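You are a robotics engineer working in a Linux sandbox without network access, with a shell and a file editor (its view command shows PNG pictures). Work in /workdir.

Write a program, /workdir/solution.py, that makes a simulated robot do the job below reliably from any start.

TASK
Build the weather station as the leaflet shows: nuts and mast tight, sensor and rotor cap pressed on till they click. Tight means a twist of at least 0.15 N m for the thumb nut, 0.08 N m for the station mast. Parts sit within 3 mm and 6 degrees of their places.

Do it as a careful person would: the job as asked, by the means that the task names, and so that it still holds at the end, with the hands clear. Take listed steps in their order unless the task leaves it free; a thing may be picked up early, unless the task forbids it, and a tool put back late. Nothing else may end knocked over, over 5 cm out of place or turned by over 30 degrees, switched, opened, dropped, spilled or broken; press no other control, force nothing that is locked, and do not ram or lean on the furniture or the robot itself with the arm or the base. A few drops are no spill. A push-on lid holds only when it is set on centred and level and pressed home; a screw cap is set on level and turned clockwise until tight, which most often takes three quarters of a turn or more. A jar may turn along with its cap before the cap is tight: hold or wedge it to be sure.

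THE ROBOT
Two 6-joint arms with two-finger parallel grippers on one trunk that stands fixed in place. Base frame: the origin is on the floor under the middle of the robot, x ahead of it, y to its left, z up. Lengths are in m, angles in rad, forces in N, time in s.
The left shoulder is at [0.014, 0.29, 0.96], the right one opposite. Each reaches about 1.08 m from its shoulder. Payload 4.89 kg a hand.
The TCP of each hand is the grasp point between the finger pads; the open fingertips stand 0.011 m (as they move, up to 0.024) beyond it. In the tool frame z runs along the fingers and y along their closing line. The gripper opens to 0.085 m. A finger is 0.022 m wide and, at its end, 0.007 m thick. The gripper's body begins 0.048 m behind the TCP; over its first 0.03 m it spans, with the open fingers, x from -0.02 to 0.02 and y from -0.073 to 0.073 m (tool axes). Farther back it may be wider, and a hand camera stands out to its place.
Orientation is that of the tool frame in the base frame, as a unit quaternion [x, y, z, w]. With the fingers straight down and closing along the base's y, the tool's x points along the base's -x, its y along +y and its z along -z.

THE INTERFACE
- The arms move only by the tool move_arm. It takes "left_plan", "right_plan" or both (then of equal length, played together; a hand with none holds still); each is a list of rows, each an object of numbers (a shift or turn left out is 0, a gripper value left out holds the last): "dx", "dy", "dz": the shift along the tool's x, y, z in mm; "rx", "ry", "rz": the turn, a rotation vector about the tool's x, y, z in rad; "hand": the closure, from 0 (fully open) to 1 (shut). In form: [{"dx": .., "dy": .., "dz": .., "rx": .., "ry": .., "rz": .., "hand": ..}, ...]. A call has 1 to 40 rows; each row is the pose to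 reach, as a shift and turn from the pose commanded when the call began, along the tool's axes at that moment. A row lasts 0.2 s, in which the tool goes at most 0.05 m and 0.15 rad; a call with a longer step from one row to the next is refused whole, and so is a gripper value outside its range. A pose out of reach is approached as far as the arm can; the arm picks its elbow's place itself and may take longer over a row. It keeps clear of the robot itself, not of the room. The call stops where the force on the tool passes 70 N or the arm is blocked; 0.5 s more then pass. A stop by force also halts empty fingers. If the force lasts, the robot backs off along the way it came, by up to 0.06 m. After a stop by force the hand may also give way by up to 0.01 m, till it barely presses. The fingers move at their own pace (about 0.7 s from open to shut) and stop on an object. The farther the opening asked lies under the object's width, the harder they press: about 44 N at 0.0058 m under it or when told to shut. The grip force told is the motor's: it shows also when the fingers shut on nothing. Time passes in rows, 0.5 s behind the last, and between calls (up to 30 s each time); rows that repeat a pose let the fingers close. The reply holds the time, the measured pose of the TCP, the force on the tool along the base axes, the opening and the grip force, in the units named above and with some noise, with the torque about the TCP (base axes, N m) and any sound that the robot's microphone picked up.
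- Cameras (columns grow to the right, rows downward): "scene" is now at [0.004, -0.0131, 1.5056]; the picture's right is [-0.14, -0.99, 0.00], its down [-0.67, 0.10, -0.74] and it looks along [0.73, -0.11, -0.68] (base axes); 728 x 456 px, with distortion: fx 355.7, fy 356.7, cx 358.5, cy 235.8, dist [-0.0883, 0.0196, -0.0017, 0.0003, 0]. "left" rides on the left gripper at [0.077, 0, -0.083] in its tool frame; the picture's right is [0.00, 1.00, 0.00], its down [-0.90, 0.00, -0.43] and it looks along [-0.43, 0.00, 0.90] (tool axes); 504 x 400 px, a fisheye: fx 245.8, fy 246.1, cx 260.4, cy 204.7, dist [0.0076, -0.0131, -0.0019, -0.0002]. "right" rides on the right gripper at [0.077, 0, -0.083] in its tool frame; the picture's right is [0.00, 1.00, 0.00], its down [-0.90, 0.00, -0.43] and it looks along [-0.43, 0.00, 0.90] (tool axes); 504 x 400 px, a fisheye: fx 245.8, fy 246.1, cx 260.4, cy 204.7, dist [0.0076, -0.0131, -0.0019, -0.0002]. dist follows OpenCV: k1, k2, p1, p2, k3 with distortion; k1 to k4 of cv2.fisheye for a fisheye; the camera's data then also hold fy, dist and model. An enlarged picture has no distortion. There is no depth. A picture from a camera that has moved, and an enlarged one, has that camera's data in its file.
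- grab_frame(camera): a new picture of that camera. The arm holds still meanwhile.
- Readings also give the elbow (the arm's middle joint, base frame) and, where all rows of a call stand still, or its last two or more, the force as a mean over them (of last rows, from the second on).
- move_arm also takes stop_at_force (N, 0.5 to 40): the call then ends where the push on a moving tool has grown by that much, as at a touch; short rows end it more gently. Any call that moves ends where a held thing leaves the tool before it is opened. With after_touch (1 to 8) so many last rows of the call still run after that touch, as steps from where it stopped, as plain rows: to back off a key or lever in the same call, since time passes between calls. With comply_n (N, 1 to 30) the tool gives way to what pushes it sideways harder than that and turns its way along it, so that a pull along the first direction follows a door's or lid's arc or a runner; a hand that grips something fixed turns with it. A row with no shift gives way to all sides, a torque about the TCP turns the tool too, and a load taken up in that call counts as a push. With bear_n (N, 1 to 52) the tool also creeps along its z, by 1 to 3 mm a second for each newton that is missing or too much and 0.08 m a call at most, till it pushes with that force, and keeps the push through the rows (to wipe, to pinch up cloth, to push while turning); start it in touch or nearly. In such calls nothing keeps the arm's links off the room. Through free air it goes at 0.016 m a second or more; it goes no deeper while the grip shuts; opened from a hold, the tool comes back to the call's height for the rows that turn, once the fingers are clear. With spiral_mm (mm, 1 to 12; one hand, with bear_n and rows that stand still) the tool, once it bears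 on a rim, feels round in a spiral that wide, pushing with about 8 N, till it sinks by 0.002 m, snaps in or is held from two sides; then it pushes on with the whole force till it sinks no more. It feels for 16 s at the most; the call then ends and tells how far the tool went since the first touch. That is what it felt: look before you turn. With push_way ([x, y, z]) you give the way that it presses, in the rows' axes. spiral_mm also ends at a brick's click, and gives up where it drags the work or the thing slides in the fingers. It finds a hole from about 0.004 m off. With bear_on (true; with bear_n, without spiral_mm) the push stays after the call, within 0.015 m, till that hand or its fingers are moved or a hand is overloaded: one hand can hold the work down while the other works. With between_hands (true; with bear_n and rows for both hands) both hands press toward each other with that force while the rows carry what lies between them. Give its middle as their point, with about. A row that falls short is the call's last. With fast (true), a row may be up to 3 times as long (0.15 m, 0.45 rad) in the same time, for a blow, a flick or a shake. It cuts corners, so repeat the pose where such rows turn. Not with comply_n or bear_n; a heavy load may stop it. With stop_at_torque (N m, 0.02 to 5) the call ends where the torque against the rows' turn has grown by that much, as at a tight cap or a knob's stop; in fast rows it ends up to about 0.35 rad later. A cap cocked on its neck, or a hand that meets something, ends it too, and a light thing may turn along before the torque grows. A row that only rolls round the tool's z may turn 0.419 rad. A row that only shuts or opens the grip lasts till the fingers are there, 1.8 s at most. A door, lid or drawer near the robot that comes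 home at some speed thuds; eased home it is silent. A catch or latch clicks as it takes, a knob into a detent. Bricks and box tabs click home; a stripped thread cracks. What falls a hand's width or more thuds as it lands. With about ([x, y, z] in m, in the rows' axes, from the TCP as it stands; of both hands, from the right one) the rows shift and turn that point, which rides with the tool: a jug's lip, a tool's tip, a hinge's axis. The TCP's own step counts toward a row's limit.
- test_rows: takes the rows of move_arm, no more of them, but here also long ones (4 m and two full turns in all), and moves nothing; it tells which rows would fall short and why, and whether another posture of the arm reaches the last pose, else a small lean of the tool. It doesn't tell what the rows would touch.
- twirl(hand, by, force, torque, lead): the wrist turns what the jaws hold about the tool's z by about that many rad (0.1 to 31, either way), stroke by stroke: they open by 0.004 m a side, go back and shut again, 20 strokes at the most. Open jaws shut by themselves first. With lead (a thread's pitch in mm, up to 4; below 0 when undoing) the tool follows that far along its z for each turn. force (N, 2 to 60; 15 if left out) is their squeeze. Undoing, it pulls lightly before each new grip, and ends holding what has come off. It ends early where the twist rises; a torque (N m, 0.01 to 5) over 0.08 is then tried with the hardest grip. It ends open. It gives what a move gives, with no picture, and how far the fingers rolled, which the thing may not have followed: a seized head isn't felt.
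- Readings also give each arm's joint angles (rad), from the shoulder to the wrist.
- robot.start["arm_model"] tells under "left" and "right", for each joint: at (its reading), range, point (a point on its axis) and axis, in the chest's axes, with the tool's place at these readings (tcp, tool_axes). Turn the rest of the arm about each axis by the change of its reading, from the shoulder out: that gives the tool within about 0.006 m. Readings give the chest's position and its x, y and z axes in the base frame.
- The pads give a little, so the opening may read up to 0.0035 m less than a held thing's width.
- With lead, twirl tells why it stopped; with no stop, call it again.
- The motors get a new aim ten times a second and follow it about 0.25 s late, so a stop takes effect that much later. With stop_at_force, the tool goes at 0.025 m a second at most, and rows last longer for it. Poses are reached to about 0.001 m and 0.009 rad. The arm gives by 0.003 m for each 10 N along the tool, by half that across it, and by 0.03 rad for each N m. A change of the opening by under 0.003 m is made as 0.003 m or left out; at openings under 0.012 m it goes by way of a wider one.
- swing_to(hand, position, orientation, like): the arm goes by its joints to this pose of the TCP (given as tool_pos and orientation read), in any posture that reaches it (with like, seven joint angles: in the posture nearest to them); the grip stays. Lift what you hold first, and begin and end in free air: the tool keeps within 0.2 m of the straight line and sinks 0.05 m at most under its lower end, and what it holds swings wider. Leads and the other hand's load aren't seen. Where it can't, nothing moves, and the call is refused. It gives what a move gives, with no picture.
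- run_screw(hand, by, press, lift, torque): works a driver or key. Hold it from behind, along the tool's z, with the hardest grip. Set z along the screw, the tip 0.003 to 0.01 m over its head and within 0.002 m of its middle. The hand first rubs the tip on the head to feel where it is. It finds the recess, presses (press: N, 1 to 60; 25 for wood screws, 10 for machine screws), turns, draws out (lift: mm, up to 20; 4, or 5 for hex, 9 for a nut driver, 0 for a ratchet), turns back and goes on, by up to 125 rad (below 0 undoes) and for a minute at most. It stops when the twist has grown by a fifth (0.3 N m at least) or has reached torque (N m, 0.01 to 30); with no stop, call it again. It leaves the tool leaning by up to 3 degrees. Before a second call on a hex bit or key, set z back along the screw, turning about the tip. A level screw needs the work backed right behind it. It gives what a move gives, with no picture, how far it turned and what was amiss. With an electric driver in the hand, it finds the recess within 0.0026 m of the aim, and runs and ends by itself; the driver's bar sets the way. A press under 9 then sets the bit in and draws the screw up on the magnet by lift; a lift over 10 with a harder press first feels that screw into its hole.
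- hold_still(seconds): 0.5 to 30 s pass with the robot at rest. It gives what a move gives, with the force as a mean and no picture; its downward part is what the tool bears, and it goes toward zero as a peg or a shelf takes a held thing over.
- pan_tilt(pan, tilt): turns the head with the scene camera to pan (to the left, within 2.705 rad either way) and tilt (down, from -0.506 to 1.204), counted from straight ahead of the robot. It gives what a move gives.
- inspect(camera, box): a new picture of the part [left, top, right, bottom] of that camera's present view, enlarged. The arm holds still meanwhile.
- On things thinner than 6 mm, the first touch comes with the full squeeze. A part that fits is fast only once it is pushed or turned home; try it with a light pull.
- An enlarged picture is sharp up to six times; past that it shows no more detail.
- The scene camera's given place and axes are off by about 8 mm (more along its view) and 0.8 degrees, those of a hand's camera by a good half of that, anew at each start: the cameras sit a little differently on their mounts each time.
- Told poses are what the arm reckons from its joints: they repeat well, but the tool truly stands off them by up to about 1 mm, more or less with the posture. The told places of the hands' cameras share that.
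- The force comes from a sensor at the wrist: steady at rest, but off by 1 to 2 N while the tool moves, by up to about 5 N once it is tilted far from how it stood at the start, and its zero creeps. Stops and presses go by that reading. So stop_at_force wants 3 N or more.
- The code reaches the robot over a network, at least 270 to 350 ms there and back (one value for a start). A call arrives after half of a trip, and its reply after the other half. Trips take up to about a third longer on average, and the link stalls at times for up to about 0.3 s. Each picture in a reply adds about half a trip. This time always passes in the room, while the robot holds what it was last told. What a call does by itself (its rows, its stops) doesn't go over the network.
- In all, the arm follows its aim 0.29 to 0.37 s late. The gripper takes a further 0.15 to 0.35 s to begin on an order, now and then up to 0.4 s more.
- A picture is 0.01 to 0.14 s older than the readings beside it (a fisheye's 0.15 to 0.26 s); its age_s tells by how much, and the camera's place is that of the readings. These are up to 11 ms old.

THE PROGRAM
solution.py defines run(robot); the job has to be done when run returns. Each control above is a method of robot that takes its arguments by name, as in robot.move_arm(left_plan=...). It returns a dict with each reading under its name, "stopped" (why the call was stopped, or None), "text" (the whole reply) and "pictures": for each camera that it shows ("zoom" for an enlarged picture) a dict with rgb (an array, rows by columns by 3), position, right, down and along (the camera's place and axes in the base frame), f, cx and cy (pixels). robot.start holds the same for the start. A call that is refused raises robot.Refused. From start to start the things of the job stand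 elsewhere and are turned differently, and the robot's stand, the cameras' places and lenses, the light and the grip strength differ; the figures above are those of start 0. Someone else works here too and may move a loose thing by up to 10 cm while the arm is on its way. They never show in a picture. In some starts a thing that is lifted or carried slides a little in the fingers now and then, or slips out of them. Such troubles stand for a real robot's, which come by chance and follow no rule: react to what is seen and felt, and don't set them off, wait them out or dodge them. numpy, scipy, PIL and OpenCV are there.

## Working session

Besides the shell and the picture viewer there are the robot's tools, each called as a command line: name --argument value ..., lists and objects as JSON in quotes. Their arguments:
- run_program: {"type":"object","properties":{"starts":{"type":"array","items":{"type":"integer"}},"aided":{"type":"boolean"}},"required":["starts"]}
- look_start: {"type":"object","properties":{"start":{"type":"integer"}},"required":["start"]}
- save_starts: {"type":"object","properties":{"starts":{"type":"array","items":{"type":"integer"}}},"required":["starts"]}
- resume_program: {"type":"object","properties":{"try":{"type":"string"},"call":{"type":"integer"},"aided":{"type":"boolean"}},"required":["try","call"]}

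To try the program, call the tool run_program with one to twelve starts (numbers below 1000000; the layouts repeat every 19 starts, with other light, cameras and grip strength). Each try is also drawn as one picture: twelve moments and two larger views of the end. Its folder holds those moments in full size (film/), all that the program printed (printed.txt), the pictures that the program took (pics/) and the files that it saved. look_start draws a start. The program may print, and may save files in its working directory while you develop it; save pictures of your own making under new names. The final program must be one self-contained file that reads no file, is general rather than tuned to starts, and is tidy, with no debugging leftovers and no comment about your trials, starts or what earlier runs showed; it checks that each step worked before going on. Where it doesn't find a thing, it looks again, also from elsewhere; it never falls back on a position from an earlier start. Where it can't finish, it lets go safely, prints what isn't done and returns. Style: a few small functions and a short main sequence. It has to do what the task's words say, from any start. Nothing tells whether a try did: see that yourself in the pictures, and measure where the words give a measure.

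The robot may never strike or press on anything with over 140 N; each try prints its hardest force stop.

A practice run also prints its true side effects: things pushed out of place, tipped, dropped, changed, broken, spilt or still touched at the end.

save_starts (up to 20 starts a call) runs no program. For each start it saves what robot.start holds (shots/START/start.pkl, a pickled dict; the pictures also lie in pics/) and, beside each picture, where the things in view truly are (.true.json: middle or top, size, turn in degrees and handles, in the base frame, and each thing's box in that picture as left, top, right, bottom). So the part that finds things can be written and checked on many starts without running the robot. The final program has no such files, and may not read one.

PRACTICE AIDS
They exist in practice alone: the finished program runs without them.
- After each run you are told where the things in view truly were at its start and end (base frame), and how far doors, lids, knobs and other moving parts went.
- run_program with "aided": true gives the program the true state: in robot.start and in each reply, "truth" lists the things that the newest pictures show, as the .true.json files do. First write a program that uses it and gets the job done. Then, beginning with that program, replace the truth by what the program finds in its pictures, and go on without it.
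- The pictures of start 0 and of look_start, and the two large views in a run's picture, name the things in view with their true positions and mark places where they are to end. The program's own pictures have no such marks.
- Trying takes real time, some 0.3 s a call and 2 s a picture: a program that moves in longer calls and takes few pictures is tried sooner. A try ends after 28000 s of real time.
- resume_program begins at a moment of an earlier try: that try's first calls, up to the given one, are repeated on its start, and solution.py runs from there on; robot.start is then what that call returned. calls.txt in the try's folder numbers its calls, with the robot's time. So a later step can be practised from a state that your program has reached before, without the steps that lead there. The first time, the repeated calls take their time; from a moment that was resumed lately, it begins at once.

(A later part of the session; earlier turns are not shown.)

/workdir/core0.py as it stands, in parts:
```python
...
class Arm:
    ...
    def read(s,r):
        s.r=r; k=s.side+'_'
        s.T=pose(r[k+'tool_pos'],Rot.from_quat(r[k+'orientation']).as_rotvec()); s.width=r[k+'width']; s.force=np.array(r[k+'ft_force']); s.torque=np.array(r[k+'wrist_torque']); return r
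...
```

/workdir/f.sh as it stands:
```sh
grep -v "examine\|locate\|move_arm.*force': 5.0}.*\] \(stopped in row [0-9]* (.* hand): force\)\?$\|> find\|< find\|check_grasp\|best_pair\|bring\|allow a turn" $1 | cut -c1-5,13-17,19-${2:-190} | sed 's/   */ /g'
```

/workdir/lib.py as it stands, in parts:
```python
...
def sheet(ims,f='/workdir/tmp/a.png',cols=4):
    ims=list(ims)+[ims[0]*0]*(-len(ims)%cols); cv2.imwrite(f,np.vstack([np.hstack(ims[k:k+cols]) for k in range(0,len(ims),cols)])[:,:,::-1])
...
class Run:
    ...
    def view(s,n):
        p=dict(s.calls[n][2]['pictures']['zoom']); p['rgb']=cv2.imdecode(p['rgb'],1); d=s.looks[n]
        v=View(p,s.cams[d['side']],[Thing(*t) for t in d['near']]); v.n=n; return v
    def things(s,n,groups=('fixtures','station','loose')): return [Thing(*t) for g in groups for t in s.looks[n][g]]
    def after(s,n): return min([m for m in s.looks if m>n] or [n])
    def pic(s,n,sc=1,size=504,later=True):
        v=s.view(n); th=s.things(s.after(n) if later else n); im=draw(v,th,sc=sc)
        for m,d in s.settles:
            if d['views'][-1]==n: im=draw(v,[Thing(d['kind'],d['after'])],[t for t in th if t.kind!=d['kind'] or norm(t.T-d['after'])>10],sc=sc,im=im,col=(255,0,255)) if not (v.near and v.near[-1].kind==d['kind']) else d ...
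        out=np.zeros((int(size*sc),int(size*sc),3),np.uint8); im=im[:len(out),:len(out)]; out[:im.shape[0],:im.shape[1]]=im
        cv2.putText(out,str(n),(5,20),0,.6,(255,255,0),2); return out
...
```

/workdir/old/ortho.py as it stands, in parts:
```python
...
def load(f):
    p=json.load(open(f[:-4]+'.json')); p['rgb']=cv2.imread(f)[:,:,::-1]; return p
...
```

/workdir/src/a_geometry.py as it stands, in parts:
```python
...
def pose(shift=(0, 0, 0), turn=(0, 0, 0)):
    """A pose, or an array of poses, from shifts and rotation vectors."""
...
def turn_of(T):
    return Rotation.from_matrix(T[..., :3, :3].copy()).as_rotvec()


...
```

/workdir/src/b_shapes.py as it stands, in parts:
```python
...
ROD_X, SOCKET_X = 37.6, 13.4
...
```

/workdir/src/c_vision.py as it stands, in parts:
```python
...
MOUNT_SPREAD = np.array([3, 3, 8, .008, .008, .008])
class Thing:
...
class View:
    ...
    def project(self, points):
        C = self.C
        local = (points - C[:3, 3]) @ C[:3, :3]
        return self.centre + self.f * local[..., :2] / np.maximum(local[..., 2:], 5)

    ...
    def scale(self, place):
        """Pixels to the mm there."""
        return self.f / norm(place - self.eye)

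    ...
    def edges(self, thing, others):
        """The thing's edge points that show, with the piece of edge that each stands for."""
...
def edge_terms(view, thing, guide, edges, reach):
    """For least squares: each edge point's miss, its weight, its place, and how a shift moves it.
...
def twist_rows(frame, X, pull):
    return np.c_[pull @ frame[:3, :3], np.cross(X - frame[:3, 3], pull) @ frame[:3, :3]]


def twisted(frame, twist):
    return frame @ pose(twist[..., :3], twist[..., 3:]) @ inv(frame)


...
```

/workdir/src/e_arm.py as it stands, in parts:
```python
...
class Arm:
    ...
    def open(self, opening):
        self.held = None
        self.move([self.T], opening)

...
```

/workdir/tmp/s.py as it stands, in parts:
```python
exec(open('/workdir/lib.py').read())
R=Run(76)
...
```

View /workdir/tmp/a.png

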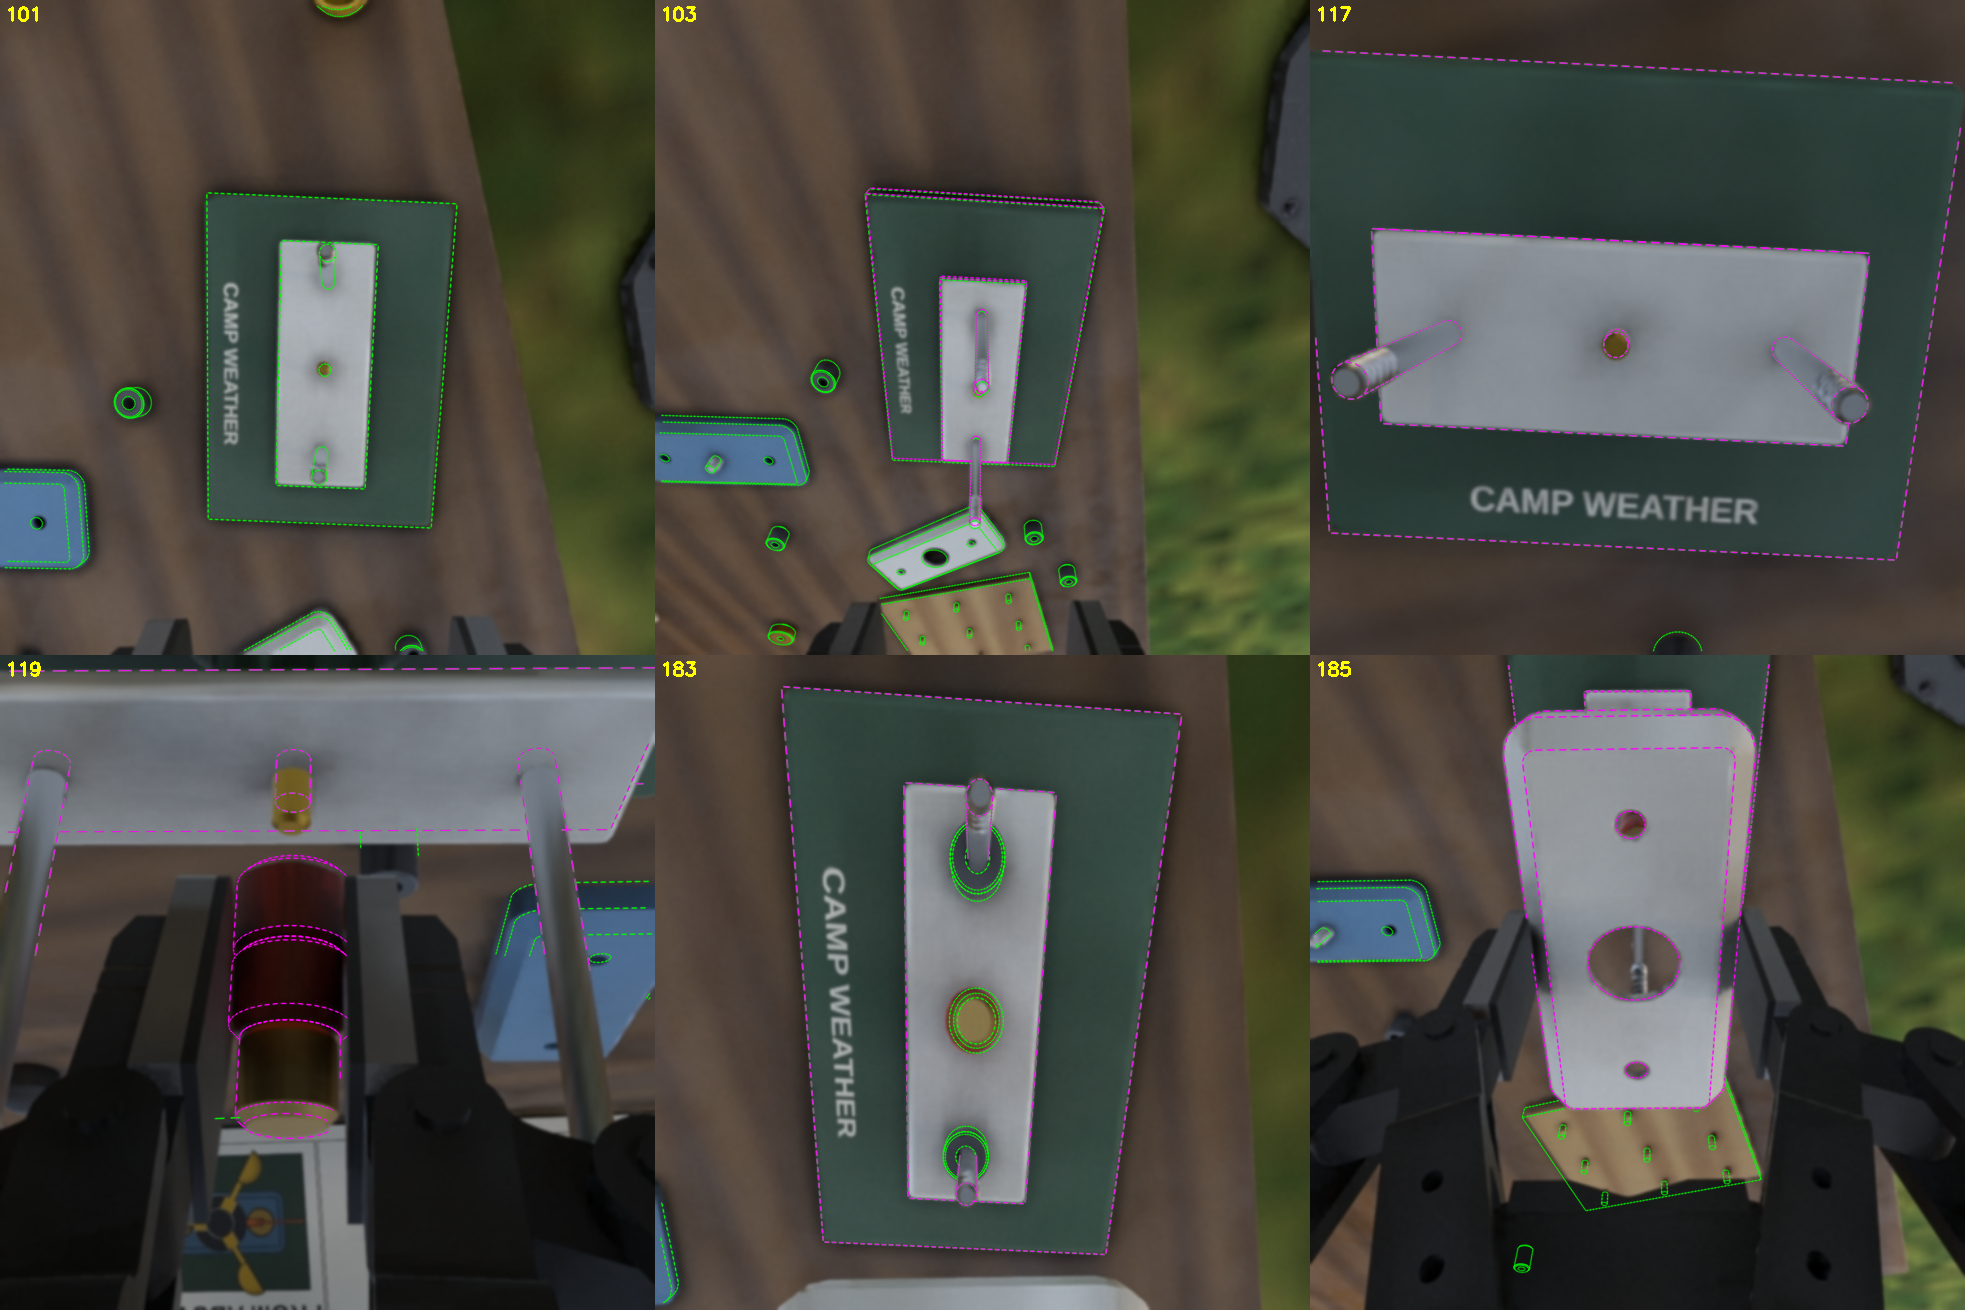

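```bash
cd /workdir && cat shapefit.py | head -60; cat data.py; python3 - <<'E'
import json,glob
f=sorted(glob.glob('/workdir/shots/*/pics/*.true.json'))[:1]
print(f)
d=json.load(open(f[0]))
for t in (d if isinstance(d,list) else d['things']): print({k:v for k,v in t.items() if k not in('box',)})
E
```

```text
from calib0 import *
from scipy.spatial import cKDTree
E0=np.load('tmp/E0.npy')
def resid(views,sh,T,obs,E=None):
    r=[]
    for V,(uv,n,w) in zip(views,obs):
        C=V.C if E is None else V.C@E
        i=sh.seen(apply(inv(T),C[:3,3])); X=apply(T,sh.P[i]); p=V.project(X,C); m=unit(V.project(X+sh.D[i]@T[:3,:3].T*1e-4,C)-p)[:,::-1]*[1,-1]
        f=lambda n:np.c_[n[:,0]**2-n[:,1]**2,2*n[:,0]*n[:,1]]*6
        j=cKDTree(np.c_[p,f(m)]).query(np.c_[uv,f(n)])[1]
        r.append(((p[j]-uv)*m[j]).sum(1)*np.sign((m[j]*n).sum(1))*np.sqrt(w))
    return np.concatenate(r)
def run(name,views,T,free,dof,d=None,reaches=(12,8,6,4,3,3),cal=False,sd=3.):
    d=dict(d or M[name][0]); mk=M[name][1]; E=np.eye(4)
    for reach in reaches:
        sh=mk(d); obs=[edges(V,sh,T,reach)[1:4] for V in views]
        def f(x):
            dd=dict(d); 
            for k,v in zip(free,x): dd[k]+=v
            y=np.zeros(6); y[dof]=x[len(free):len(free)+len(dof)]
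            TT=pose(y[:3]/1000)@T; TT[:3,:3]=pose(rv=y[3:]/30)[:3,:3]@T[:3,:3]
            EE=pose(x[-6:-3]/1000,x[-3:]/200) if cal else None
            return dd,TT,EE
        def res(x):
            dd,TT,EE=f(x); return resid(views,sh if not x[:len(free)].any() else mk(dd),TT,obs,EE)
        n=len(free)+len(dof)+6*cal; r0=res(np.zeros(n)); J=np.array([(res(np.eye(n)[k]*.05)-r0)/.05 for k in range(n)]).T; J=np.clip(J,-15,15); x=np.zeros(n)
        for it in range(8):
            w=1/(1+((r0+J@x)/(reach/5))**2); x=-np.linalg.solve(J.T@(w[:,None]*J)+np.eye(n)*sd,J.T@(w*r0))
        d,T,EE=f(x)
        if cal:
            E=E@EE
            for V in views: V.C=V.C@EE
    print(name,{k:round(float(v),2) for k,v in d.items()},np.round(T[:3,3]*1000,1),np.round(Rot.from_matrix(T[:3,:3]).as_euler('ZYX',degrees=True),1),'med res',np.round(np.median(abs(r0)),2))
    sh=mk(d)
    return d,T,[draw(V,sh,T) for V in views],E
def sheet(ims,f,cols=4):
    ims=ims+[ims[0]*0]*(-len(ims)%cols); cv2.imwrite(f,np.vstack([np.hstack(ims[k:k+cols]) for k in range(0,len(ims),cols)])[:,:,::-1])
def P(x,y,z,yaw=0,pitch=0,roll=0):
    T=pose(np.array([x,y,z])/1000); T[:3,:3]=Rot.from_euler('ZYX',[yaw,pitch,roll],degrees=True).as_matrix(); return T
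if __name__=='__main__':
    vs=lambda n,E=E0:[View(p,E) for p in pics[n]]
    ims=[]
    M['foot'][0].update(rx=37.5,dz=48,pz=57,dl=110)
    for n in('louvre','roof'): M[n][0].update(hx=37.5)
    d,T,im,E=run('foot',vs('foot'),P(876.6,-193,740,4.2),list(M['foot'][0]),[0,1,5]); ims+=im
    d,T,im,E=run('louvre',vs('louvre'),P(715.8,-93.8,740,-63.3),list(M['louvre'][0]),[0,1,5]); ims+=im[:2]
    d,T,im,E=run('roof',vs('roof'),P(905.8,-67.6,740,163.7),list(M['roof'][0]),[0,1,5]); ims+=im[:2]
    for n,T in(('spacer',P(801.6,-102.3,740)),('collar',P(638.3,-511.3,740)),('cap',P(945.5,-304,740)),('mast',P(859.5,-530,748)),('hub',P(785.1,-629.1,740,20))):
        if n=='mast': M[n][0].update(h=51,sz=120)
        d,T,im,E=run(n,vs(n),T,list(M[n][0]),[0,1,5] if n=='hub' else[0,1],reaches=(20,12,8,6,4,3,3)); ims+=im[1:2]
    d,T,im,E=run('vane',vs('vane')[:1]*2+vs('vane')[1:],P(981,-418,740,120),list(M['vane'][0]),[0,1,5]); ims+=im[1:]
    sheet(ims,'tmp/a.png')
import pickle,glob,cv2,numpy as np
RUNS=sorted(glob.glob('/workdir/runs/01[678]_start*/log.pkl'),key=lambda f:int(f.split('start')[1].split('/')[0])%19)
def survey(k):
    L=pickle.load(open(RUNS[k],'rb'))
    for e in L: e['pic']['rgb']=cv2.imdecode(e['pic']['rgb'],1)
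    return L
def truth(L):
    out=[]
    for e in L:
        for t in e['truth']:
            if not any(t['name']==u['name'] and t['centre']==u['centre'] for u in out): out.append(t)
    return out
['/workdir/shots/0/pics/000_left.true.json']
{'name': 'station foot', 'centre': [0.877, -0.193, 0.802], 'size': [0.16, 0.12, 0.125], 'yaw': 4.0, 'tilt': 0, 'foot_top_z': [0.74, 0.865]}
{'name': 'shield louvre', 'centre': [0.716, -0.094, 0.747], 'size': [0.12, 0.054, 0.014], 'yaw': -63.0, 'tilt': 0, 'foot_top_z': [0.74, 0.754]}
{'name': 'shield louvre', 'centre': [0.786, 0.075, 0.747], 'size': [0.12, 0.054, 0.014], 'yaw': -165.0, 'tilt': 0, 'foot_top_z': [0.74, 0.754]}
{'name': 'shield roof', 'centre': [0.906, -0.068, 0.753], 'size': [0.12, 0.054, 0.026], 'yaw': 163.0, 'tilt': 0, 'foot_top_z': [0.74, 0.766]}
{'name': 'shield spacer', 'centre': [0.654, 0.22, 0.748], 'size': [0.015, 0.015, 0.016], 'yaw': -5.0, 'tilt': 0, 'foot_top_z': [0.74, 0.756]}
{'name': 'shield spacer', 'centre': [0.674, 0.137, 0.748], 'size': [0.015, 0.015, 0.016], 'yaw': -108.0, 'tilt': 0, 'foot_top_z': [0.74, 0.756]}
{'name': 'shield spacer', 'centre': [0.695, 0.072, 0.748], 'size': [0.015, 0.015, 0.016], 'yaw': 75.0, 'tilt': 0, 'foot_top_z': [0.74, 0.756]}
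{'name': 'shield spacer', 'centre': [0.96, 0.329, 0.748], 'size': [0.015, 0.015, 0.016], 'yaw': -37.0, 'tilt': 0, 'foot_top_z': [0.74, 0.756]}
{'name': 'shield spacer', 'centre': [0.801, -0.103, 0.748], 'size': [0.015, 0.015, 0.016], 'yaw': 88.0, 'tilt': 0, 'foot_top_z': [0.74, 0.756]}
{'name': 'shield spacer', 'centre': [0.913, 0.021, 0.748], 'size': [0.015, 0.015, 0.016], 'yaw': -134.0, 'tilt': 0, 'foot_top_z': [0.74, 0.756]}
{'name': 'wind vane', 'centre': [0.988, -0.43, 0.754], 'size': [0.128, 0.019, 0.028], 'yaw': 120.0, 'tilt': 0, 'foot_top_z': [0.74, 0.768]}
{'name': 'spindle collar', 'centre': [0.638, -0.512, 0.749], 'size': [0.018, 0.017, 0.018], 'yaw': 122.0, 'tilt': 0, 'foot_top_z': [0.74, 0.758]}
{'name': 'rotor hub', 'centre': [0.785, -0.629, 0.748], 'size': [0.05, 0.05, 0.016], 'yaw': 140.0, 'tilt': 0, 'foot_top_z': [0.74, 0.756]}
{'name': 'wind cup', 'centre': [0.657, -0.436, 0.748], 'size': [0.063, 0.02, 0.033], 'yaw': 53.0, 'tilt': 76, 'foot_top_z': [0.729, 0.766]}
{'name': 'wind cup', 'centre': [0.757, -0.432, 0.756], 'size': [0.063, 0.02, 0.033], 'yaw': 144.0, 'tilt': 76, 'foot_top_z': [0.737, 0.774]}
{'name': 'wind cup', 'centre': [0.651, -0.268, 0.747], 'size': [0.063, 0.02, 0.033], 'yaw': 112.0, 'tilt': 90, 'foot_top_z': [0.732, 0.763]}
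```

```bash
cd /workdir && cat > bundle.py <<'E'
exec(open('/workdir/lib.py').read())
def bundle(groups,basis,iters=(6,4,3,3,3),zs=.3):
    "groups: (thing, views, others); basis(kind,P)-> dict name: displacement. Cameras are shared objects."
    cams=list({id(v.camera):v.camera for g in groups for v in g[1]}.values())
    names=sorted({n for g in groups for n in basis(g[0].kind,g[0].shape.points)}); x=np.zeros(len(names))
    for reach in iters:
        N=len(names)+6*len(cams)+6*len(groups); H=np.zeros((N,N)); g=np.zeros(N); rs=[]
        H[range(len(names)),range(len(names))]=1; g[:len(names)]=-x
        for c in range(len(cams)): i=len(names)+6*c; H[i:i+6,i:i+6]=np.diag(MOUNT_SPREAD**-2.)
        for k,(t,views,others) in enumerate(groups):
            i=len(names)+6*len(cams)+6*k; H[i:i+6,i:i+6]=np.diag(np.array([3,3,zs,1e-4,1e-4,.05])**-2); g[i+2]=-(t.T[2,3]-t.z0)/zs**2
            for v in views:
                P,S=v.edges(t,others)
                if not len(P): continue
                B=basis(t.kind,P); P=P+sum(x[names.index(n)]*d for n,d in B.items())
                miss,w,X,pull=edge_terms(v,t,t,(P,S),reach); J=np.zeros((len(P),N)); rs+=list(abs(miss[w>0])/v.scale(t.middle))
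                for n,d in B.items(): J[:,names.index(n)]=((d@t.T[:3,:3].T)*pull).sum(1)
                c=len(names)+6*[id(c) for c in cams].index(id(v.camera)); J[:,c:c+6]=-twist_rows(v.C,X,pull); J[:,i:i+6]=twist_rows(pose(t.middle),X,pull)
                H+=J.T@(w[:,None]*J); g+=J.T@(w*miss)
        s=np.linalg.solve(H,g); x+=s[:len(names)]
        for c,cam in enumerate(cams): i=len(names)+6*c; cam.error=cam.error@pose(s[i:i+3],s[i+3:i+6])
        for k,(t,_,_) in enumerate(groups): i=len(names)+6*len(cams)+6*k; t.T=twisted(pose(t.middle),s[i:i+6])@t.T
        print('reach',reach,'med mm',np.median(rs).round(3))
    sd=np.sqrt(np.diag(np.linalg.inv(H)))
    print(' '.join(f'{n}:{v:.2f}±{e:.2f}' for n,v,e in zip(names,x,sd)))
    return cams
def basis(kind,P):
    x,y,z=P.T; o=0*x; V=lambda m,a=o,b=o,c=o:np.c_[a,b,c]*m[:,None]; near=lambda a,b,e=.06:abs(a-b)<e
    if kind=='foot':
        base=(z<14.1)&((abs(x)>79.9)|(abs(y)>59.9)); deck=(z>46.9)&(z<50.1)&((abs(x)>53.9)|(abs(y)>21.1)); r=np.c_[abs(x)-ROD_X,y]; rods=(norm(r,axis=1)<3)&(z>49.9); pin=(np.hypot(x,y)<3)
        return dict(bx=V(base,np.sign(x)*(abs(x)>79.9)),by=V(base,b=np.sign(y)*(abs(y)>59.9)),bz=V(base,c=z/14),dx=V(deck,np.sign(x)*(abs(x)>53.9)),dy=V(deck,b=np.sign(y)*(abs(y)>21.1)),
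            dtop=V(deck,c=(z-47)/3),dbot=V(deck,c=(50-z)/3),rx=V(rods,np.sign(x)),rr=V(rods,np.sign(x)*r[:,0]/2.8,y/2.8),rtop=V(rods,c=(z-50)/75),pr=V(pin,x/2.7,y/2.7),ptop=V(pin,c=(z-50)/8))
    if kind in('louvre','roof'):
        h=np.c_[abs(x)-ROD_X,y]; holes=norm(h,axis=1)<3.5; mid=np.hypot(x,y)<12; top=(z>13.9)&~holes&~mid; sk=(z<8.6)
        return dict(Lx=V(sk,np.sign(x)*(abs(x)>51)),Ly=V(sk,b=np.sign(y)*(abs(y)>18)),Lz=V(sk,c=z/8.5),Tx=V(top,np.sign(x)*(abs(x)>51)),Ty=V(top,b=np.sign(y)*(abs(y)>18)),Hx=V(holes,np.sign(x)),Hr=V(holes,np.sign(x)*h[:,0]/3.2,y/3.2),Cr=V(mid&(z<14.1)&(kind=='louvre'),x/11.5,y/11.5))
    return {}
if __name__=='__main__':
    groups=[]
    for s in (76,80,91):
        R=Run(s); ns=sorted(R.looks); log=open(R.dir+'/log.txt').read().split('\n')
        cal=[int(l.split()[0]) for l in log if '> calibrate' in l]
        for c in cal:
            vs=[n for n in ns if n>c][:6]; th=R.things(R.after(vs[-1])); views=[R.view(n) for n in vs]
            t=min([t for t in th if t.kind in('foot','louvre','roof')],key=lambda t:sum(norm(v.project(t.middle)-v.size/2) for v in views))
            t.z0=740; groups.append((t,views,th)); print(s,t.kind,t.T[:3,3].round(1),vs)
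        k=0
        for n,d in R.settles:
            if d['kind'] in('foot','louvre') and len(d['views'])>1 and d['share']>.6 and d['after'][2,3]<743 and k<9:
                t=Thing(d['kind'],d['after']); t.z0=740; k+=1
                groups.append((t,[R.view(m) for m in d['views']],[o for o in R.things(d['views'][-1]) if norm(o.T-t.T)>9 and not(o.kind==t.kind=='foot')]))
        print({a:(c.error[:3,3].round(1),turn_of(c.error).round(4)) for a,c in R.cams.items()})
    for g in groups: g[0].T=g[0].T.copy(); g[0].T[2,3]=740
    cams=bundle(groups,basis,(10,8,6,4,3,3,3),zs=.5)
    for c in cams: print(c.error[:3,3].round(1),turn_of(c.error).round(4))
    print([(g[0].kind[0],round(g[0].T[2,3]-740,1)) for g in groups])
E
python3 bundle.py | sed 's/np.float64//g;s/array//g'
```

```text
76 louvre [716.3 -93.9 740.4] [12, 14, 16, 18, 20, 22]
76 louvre [787.2  75.9 741.5] [38, 40, 42, 44, 46, 48]
{'left': (([6. , 2.4, 1.3]), ([-0.0039, -0.0066,  0.0042])), 'right': (([2.9, 1.3, 1.6]), ([ 0.0045, -0.002 ,  0.0061]))}
80 louvre [748.8 -16.3 740.3] [12, 14, 16, 18, 20, 22]
80 louvre [749.2 -16.3 740.7] [38, 40, 42, 44, 46, 48]
{'left': (([-0.5, 10.2,  2.3]), ([ 0.0036,  0.006 , -0.0038])), 'right': (([-6.1,  3. , -2. ]), ([-0.0046,  0.0014,  0.0025]))}
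91 louvre [ 649.2 -134.3  739.1] [12, 14, 16, 18, 20, 22]
91 louvre [654.4  58.3 740.2] [38, 40, 42, 44, 46, 48]
{'left': (([-2.3,  1.8, -4.9]), ([-0.0019,  0.0067,  0.0069])), 'right': (([-3.8,  4.2,  1.7]), ([-0.0017,  0.0033, -0.0006]))}
reach 10 med mm 0.369
reach 8 med mm 0.194
reach 6 med mm 0.183
reach 4 med mm 0.17
reach 3 med mm 0.159
reach 3 med mm 0.154
reach 3 med mm 0.153
Cr:0.17±0.03 Hr:-0.00±0.04 Hx:0.34±0.06 Lx:0.51±0.05 Ly:0.29±0.02 Lz:-0.25±0.06 Tx:0.52±0.05 Ty:0.07±0.02 bx:0.33±0.06 by:0.26±0.05 bz:-2.34±0.16 dbot:-0.51±0.09 dtop:-0.86±0.07 dx:-0.07±0.05 dy:-0.04±0.02 pr:0.14±0.04 ptop:0.26±0.13 rr:-0.01±0.02 rtop:0.14±0.18 rx:0.43±0.04
[ 2.8  1.6 -0.2] [ 0.0039 -0.003   0.0128]
[ 6.1  1.7 -0.2] [-0.0063 -0.0062  0.0021]
[-6.2  2.8 -3.6] [-0.006   0.0007  0.0061]
[-0.5 10.4  0.5] [ 0.0031  0.0069 -0.0072]
[-3.6  5.6 -1.1] [-0.0003  0.0046 -0.0081]
[-2.4  2.5 -7.6] [-0.0017  0.007   0.0071]
[('l', (0.5)), ('l', (0.6)), ('f', (-0.1)), ('l', (0.1)), ('l', (0.1)), ('f', (-0.2)), ('f', (-0.2)), ('f', (-0.2)), ('f', (0.6)), ('f', (-0.4)), ('f', (-0.0)), ('l', (-0.1)), ('l', (0.4)), ('f', (-0.4)), ('l', (0.2)), ('f', (-0.2)), ('f', (-0.2)), ('f', (-0.4)), ('f', (0.1)), ('f', (-0.3)), ('f', (-0.1)), ('f', (0.0)), ('l', (-0.1)), ('l', (0.5)), ('f', (-0.3)), ('l', (0.1)), ('l', (0.2)), ('f', (-0.0)), ('f', (-0.0)), ('f', (-0.4)), ('f', (0.7)), ('f', (0.6)), ('f', (-0.4))]
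```

```bash
cd /workdir && ./f.sh runs/020_start80/log.txt 170 | awk '$1>=95 && $1<=230' | grep -v "discover\|forget\|settle foot" | cut -c1-150 | head -90
```

```text
 96 18.6 = touch right [730.8,-75.0,50.4 lean0.13] -> 1.92
 102 19.6 = plan_site foot(729.9,-76.5,0.0 up1.00 c1.30) -> ([729.9,-76.5,0.0 lean3.14] ())
 102 19.7> mount sensor#1
 107 20.4 settle sensor(862.1,325.5,7.6 up0.00 c0.95) (v105 v107) moved [-0.4, -0.2, -0.5] turn [-0.0, -0.0, 5.8] share 0.60
 107 21.5 > relay sensor(862.1,325.5,7.9 up0.00 c1.10) (v105 v107) (left) (left:91 right:90)
 107 23.6 = plan_relay sensor(862.1,325.5,7.9 up0.00 c1.10) (left:126 right:0) (left) (left:91 right:90) -> (left:126 left:124 30)
 107 23.6 > take left:126 30 sensor(862.1,325.5,7.9 up0.00 c1.10) (v105 v107)
 109 23.9 settle sensor(862.1,325.7,7.7 up0.00 c1.10) (v105 v107 v109) moved [0.1, 0.2, -0.2] turn [-0.0, 0.0, 0.0] share 0.59
 111 23.9 = touch left [879.1,327.3,27.0 lean0.00] -> 0.77
 113 23.9 > set_down left [875.0,328.0,8.9 lean1.57]
 115 24.1 settle sensor(876.7,327.8,37.4 up-0.00) (v115) moved [1.3, 0.1, -1.6] turn [-0.4, -0.0, 0.5] share 0.63
 117 24.1 = touch left [874.3,345.3,23.7 lean0.01] -> 3.18
 123 25.0 settle sensor(872.2,327.7,6.4 up-0.00 c1.08) (v121 v123) moved [-0.0, 0.2, -0.8] turn [-0.0, -0.0, -0.0] share 0.67
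 123 26.0 > take left:170 154 sensor(872.2,327.7,7.9 up-0.00 c1.17) (v121 v123)
 125 26.3 settle sensor(872.2,326.7,7.9 up-0.00 c1.17) (v121 v123 v125) moved [0.1, -0.9, -0.0] turn [-0.0, -0.0, -0.0] share 0.63
 127 26.3 = touch left [872.4,357.8,24.1 lean1.05] -> 0.57
 133 26.9 settle sensor(729.9,-76.2,70.1 up0.99) (v133) moved [-3.1, 0.0, 3.3] turn [-1.5, -12.2, 0.5] share 0.66
 133 27.0 > lower left sensor#1 [718.7,-76.0,76.7 lean0.40]
 135 27.0 = touch left [718.7,-76.4,75.0 lean0.40] -> 15.21
 136 27.1 [move_arm left {'bear_n': 9, 'spiral_mm': 3}] z=83.2 w=15.5 F=[-0.2, 0.7, 1.1] the left tool went since the first touch: [-0.0028, 0.0005, -
 137 27.1 = touch left [715.8,-75.6,75.0 lean0.42] -> 8.11
 138 27.1 [move_arm left {'bear_n': 9, 'spiral_mm': 3}] z=82.3 w=15.3 F=[0.7, 0.3, 0.2] the left tool went since the first touch: [-0.0028, 0.0007, -0
 139 27.1 = touch left [713.0,-75.3,75.0 lean0.43] -> 7.31
 140 27.1 [move_arm left {'bear_n': 9, 'spiral_mm': 3}] z=81.5 w=15.5 F=[0.6, 17.9, 6.8] the left tool went since the first touch: [-0.0004, 0.0008, -
 140 27.1 < lower -> False
 145 27.5 settle sensor(729.6,-79.8,67.2 up1.00) (v145) moved [-0.2, -0.5, 0.7] turn [0.0, -3.5, -0.6] share 0.58
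 145 27.6 > lower left sensor#1 [717.9,-77.8,76.2 lean0.36]
 147 27.6 = touch left [717.9,-78.0,74.5 lean0.37] -> 15.57
 148 27.7 [move_arm left {'bear_n': 9, 'spiral_mm': 3}] z=84.4 w=15.5 F=[0.5, 0.2, 0.6] the left tool went since the first touch: [-0.0019, 0.0003, -0
 149 27.7 = touch left [716.0,-77.7,74.5 lean0.38] -> 9.87
 150 27.7 [move_arm left {'bear_n': 9, 'spiral_mm': 3}] z=83.0 w=15.5 F=[-1.7, 0.7, 1.5] the left tool went since the first touch: [-0.0016, 0.0004, -
 151 27.7 = touch left [714.4,-77.3,74.5 lean0.37] -> 8.48
 152 27.7 [move_arm left {'bear_n': 9, 'spiral_mm': 3}] z=81.4 w=15.5 F=[-15.2, 4.2, 8.3] the left tool went since the first touch: [-0.0018, 0.0008, 
 152 27.7 < lower -> False
 157 28.1 settle sensor(729.1,-78.7,68.0 up1.00) (v157) moved [-0.5, 0.1, 1.4] turn [-0.2, -0.3, 0.4] share 0.64
 157 28.3 > lower left sensor#1 [717.7,-78.6,74.8 lean0.36]
 159 28.3 = touch left [717.6,-78.3,73.1 lean0.36] -> 15.86
 160 28.3 [move_arm left {'bear_n': 9, 'spiral_mm': 3}] z=82.4 w=15.5 F=[-0.1, 0.6, 1.5] the left tool went since the first touch: [-0.0034, 0.0004, -
 161 28.3 = touch left [713.9,-78.1,73.1 lean0.37] -> 9.17
 162 28.3 [move_arm left {'bear_n': 9, 'spiral_mm': 3}] z=80.7 w=15.5 F=[4.1, -8.8, 4.8] the left tool went since the first touch: [-0.0018, 0.0006, -
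 163 28.3 = touch left [712.1,-77.6,73.1 lean0.41] -> 7.67
 164 28.3 [move_arm left {'bear_n': 9, 'spiral_mm': 3}] z=79.7 w=15.5 F=[-1.2, -5.1, 7.8] the left tool went since the first touch: [-0.0017, 0.0005, 
 164 28.3 < lower -> False
 165 28.3! mount Mishap('the sensor does not go on')
 165 28.3> put_aside left
 165 28.4 > set_down left [770.0,90.0,1.0 lean3.14]
 167 28.6 settle sensor(769.5,89.6,32.4 up1.00) (v167) moved [-0.8, -0.9, 1.7] turn [-0.3, -2.2, -0.7] share 0.57
 169 28.6 = touch left [760.5,93.6,21.4 lean0.34] -> 9.98
 174 28.9> mount sensor#1
 179 29.6 settle sensor(774.7,89.9,-0.3 up1.00 c0.93) (v177 v179) moved [-0.0, 0.0, 0.0] turn [-0.0, -0.0, -0.1] share 0.68
 179 31.5 > take left:114 84 sensor(774.7,89.9,0.0 up1.00 c1.18) (v177 v179)
 181 31.8 settle sensor(774.6,90.1,0.1 up1.00 c1.18) (v177 v179 v181) moved [-0.1, 0.2, 0.1] turn [-0.0, -0.0, -0.0] share 0.56
 183 31.8 = touch left [774.6,90.1,29.4 lean0.00] -> 0.63
 189 32.2 settle sensor(727.6,-80.9,66.1 up1.00) (v189) moved [-0.1, -0.0, -1.3] turn [-1.1, -0.5, 0.1] share 0.71
 189 32.4 > lower left sensor#1 [728.0,-80.4,78.1 lean0.01]
 191 32.4 = touch left [727.9,-80.6,76.4 lean0.01] -> 4.93
 191 32.4 < lower -> True
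 194 32.5 settle sensor(727.7,-80.6,49.1 up1.00) (v194) moved [0.4, -0.0, 0.8] turn [-0.0, -0.0, 0.0] share 0.77
 194 32.5 = is_seated left sensor(727.4,-80.6,48.3 up1.00) -> True
 194 32.5> press_home sensor(727.7,-80.6,49.1 up1.00)
 196 32.5 = touch left [727.7,-80.6,102.5 lean0.00] -> 6.24
 197 32.5 [move_arm left {'bear_n': 15}] z=108.3 w=0.0 F=[-2.0, 2.0, 16.3] 
 198 32.6 [move_arm left {'bear_n': 30}] z=107.3 w=0.0 F=[-6.4, 4.9, 29.4] heard: snap
 199 32.6> mount spacer#2
 204 33.3 settle spacer(822.7,-149.2,0.0 up1.00 c1.25) (v202 v204) moved [-0.0, -0.0, 0.0] turn [-0.0, -0.0, -0.2] share 0.79
 204 34.7 > take right:40 228 spacer(822.7,-149.2,0.0 up1.00 c1.29) (v202 v204)
 206 34.9 settle spacer(822.6,-149.3,-0.1 up1.00 c1.29) (v202 v204 v206) moved [-0.1, -0.1, -0.1] turn [-0.0, -0.0, 0.0] share 0.75
 208 34.9 = touch right [822.6,-149.3,27.7 lean0.00] -> 0.40
 214 35.3 settle spacer(730.9,-41.9,132.0 up1.00) (v214) moved [0.1, -0.1, -1.3] turn [-0.4, 0.6, 0.3] share 0.78
 214 35.4 > lower right spacer#2 [729.4,-41.5,83.7 lean0.01]
 216 35.4 = touch right [729.1,-42.0,83.7 lean0.01] -> 0.56
 216 35.4 < lower -> True
 219 35.5 settle spacer(730.0,-42.0,49.0 up1.00) (v219) moved [0.7, -0.1, 2.1] turn [-0.0, 0.0, -0.1] share 0.73
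 219 35.5 = is_seated right spacer(729.2,-41.9,46.9 up1.00) -> True
 219 35.5> mount spacer#3
 224 36.1 settle spacer(682.7,75.4,0.4 up1.00 c1.28) (v222 v224) moved [-0.0, 0.0, 0.1] turn [0.0, -0.0, 0.1] share 0.81
 224 37.5 > take right:42 36 spacer(682.7,75.4,0.4 up1.00 c1.31) (v222 v224)
 228 37.6 ! take Mishap('the spacer is no longer there')
 228 37.6! mount Mishap('the spacer is no longer there')
 230 37.9> mount spacer#3
```

```bash
cd /workdir && cat > tmp/s.py <<'E'
exec(open('/workdir/lib.py').read())
R=Run(80)
sheet([R.pic(n,1.) for n in (125,131,133,143,145,157,189,228)],cols=4)
for n in (135,136,137,138,139,140): print(n,R.calls[n][2]['text'].split('\n')[-1][:300], R.calls[n][2]['left_ft_force'])
E
python3 tmp/s.py; sed -n '/ 224 /,/ 236 /p' runs/020_start80/log.txt | cut -c19-170 | sed 's/   */ /g' | head -20
```

```text
135 stopped in row 3 (left hand): the force on the tool changed by as much as was asked; the commanded pose now lies on the row's line, as far along as the tool got [-0.3, 0.6, 0.4]
136 stopped in row 3 (left hand): it sank and bears again, or is held from two sides; the commanded pose is now the measured one [-0.2, 0.7, 1.1]
137 stopped in row 5 (left hand): the force on the tool changed by as much as was asked; the commanded pose now lies on the row's line, as far along as the tool got [0.2, 0.7, -0.2]
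138 stopped in row 3 (left hand): it sank and bears again, or is held from two sides; the commanded pose is now the measured one [0.7, 0.3, 0.2]
139 stopped in row 5 (left hand): the force on the tool changed by as much as was asked; the commanded pose now lies on the row's line, as far along as the tool got [0.0, 0.1, 0.1]
140 head pan, tilt: [-0.182, 0.733] [0.6, 17.9, 6.8]
 settle spacer(682.7,75.4,0.4 up1.00 c1.28) (v222 v224) moved [-0.0, 0.0, 0.1] turn [0.0, -0.0, 0.1] share 0.81
 locate +spacer(682.7,75.4,0.4 up1.00 c1.31) -spacer(683.0,75.3,0.0 up1.00 c1.30)
 < examine -> (spacer(682.7,75.4,0.4 up1.00 c1.31) (v222 v224))
 < find -> (spacer(682.7,75.4,0.4 up1.00 c1.31) (v222 v224))
 = best_pair (left:42 right:42) (left:77 right:77) -> (right:42 right:77 36)
 > take right:42 36 spacer(682.7,75.4,0.4 up1.00 c1.31) (v222 v224)
 forget -spacer(682.7,75.4,0.4 up1.00 c1.31)
 ! take Mishap('the spacer is no longer there')
 ! bring Mishap('the spacer is no longer there')
! mount Mishap('the spacer is no longer there')
 discover +spacer(762.0,73.3,0.0 up1.00 c1.12)
> mount spacer#3
 > bring spacer#3
 > find spacer
 > examine spacer(762.0,73.3,0.0 up1.00 c1.12)
 settle mast(738.6,-2.9,90.5 up1.00) (v233) moved [2.8, 11.5, -7.4] turn [-0.1, -0.2, -0.0] share 0.33
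 settle mast(840.0,68.3,3.1 up1.00) (v233) moved [-2.6, -7.1, 3.1] turn [-0.0, 0.1, 0.0] share 0.15
 settle spacer(763.6,74.2,0.6 up1.00 c1.28) (v233 v235) moved [-0.0, 0.1, 0.1] turn [0.0, -0.0, 0.1] share 0.81
 locate +spacer(763.6,74.2,0.6 up1.00 c1.31) -spacer(762.0,73.3,0.0 up1.00 c1.12)
 < examine -> (spacer(763.6,74.2,0.6 up1.00 c1.31) (v233 v235))
```

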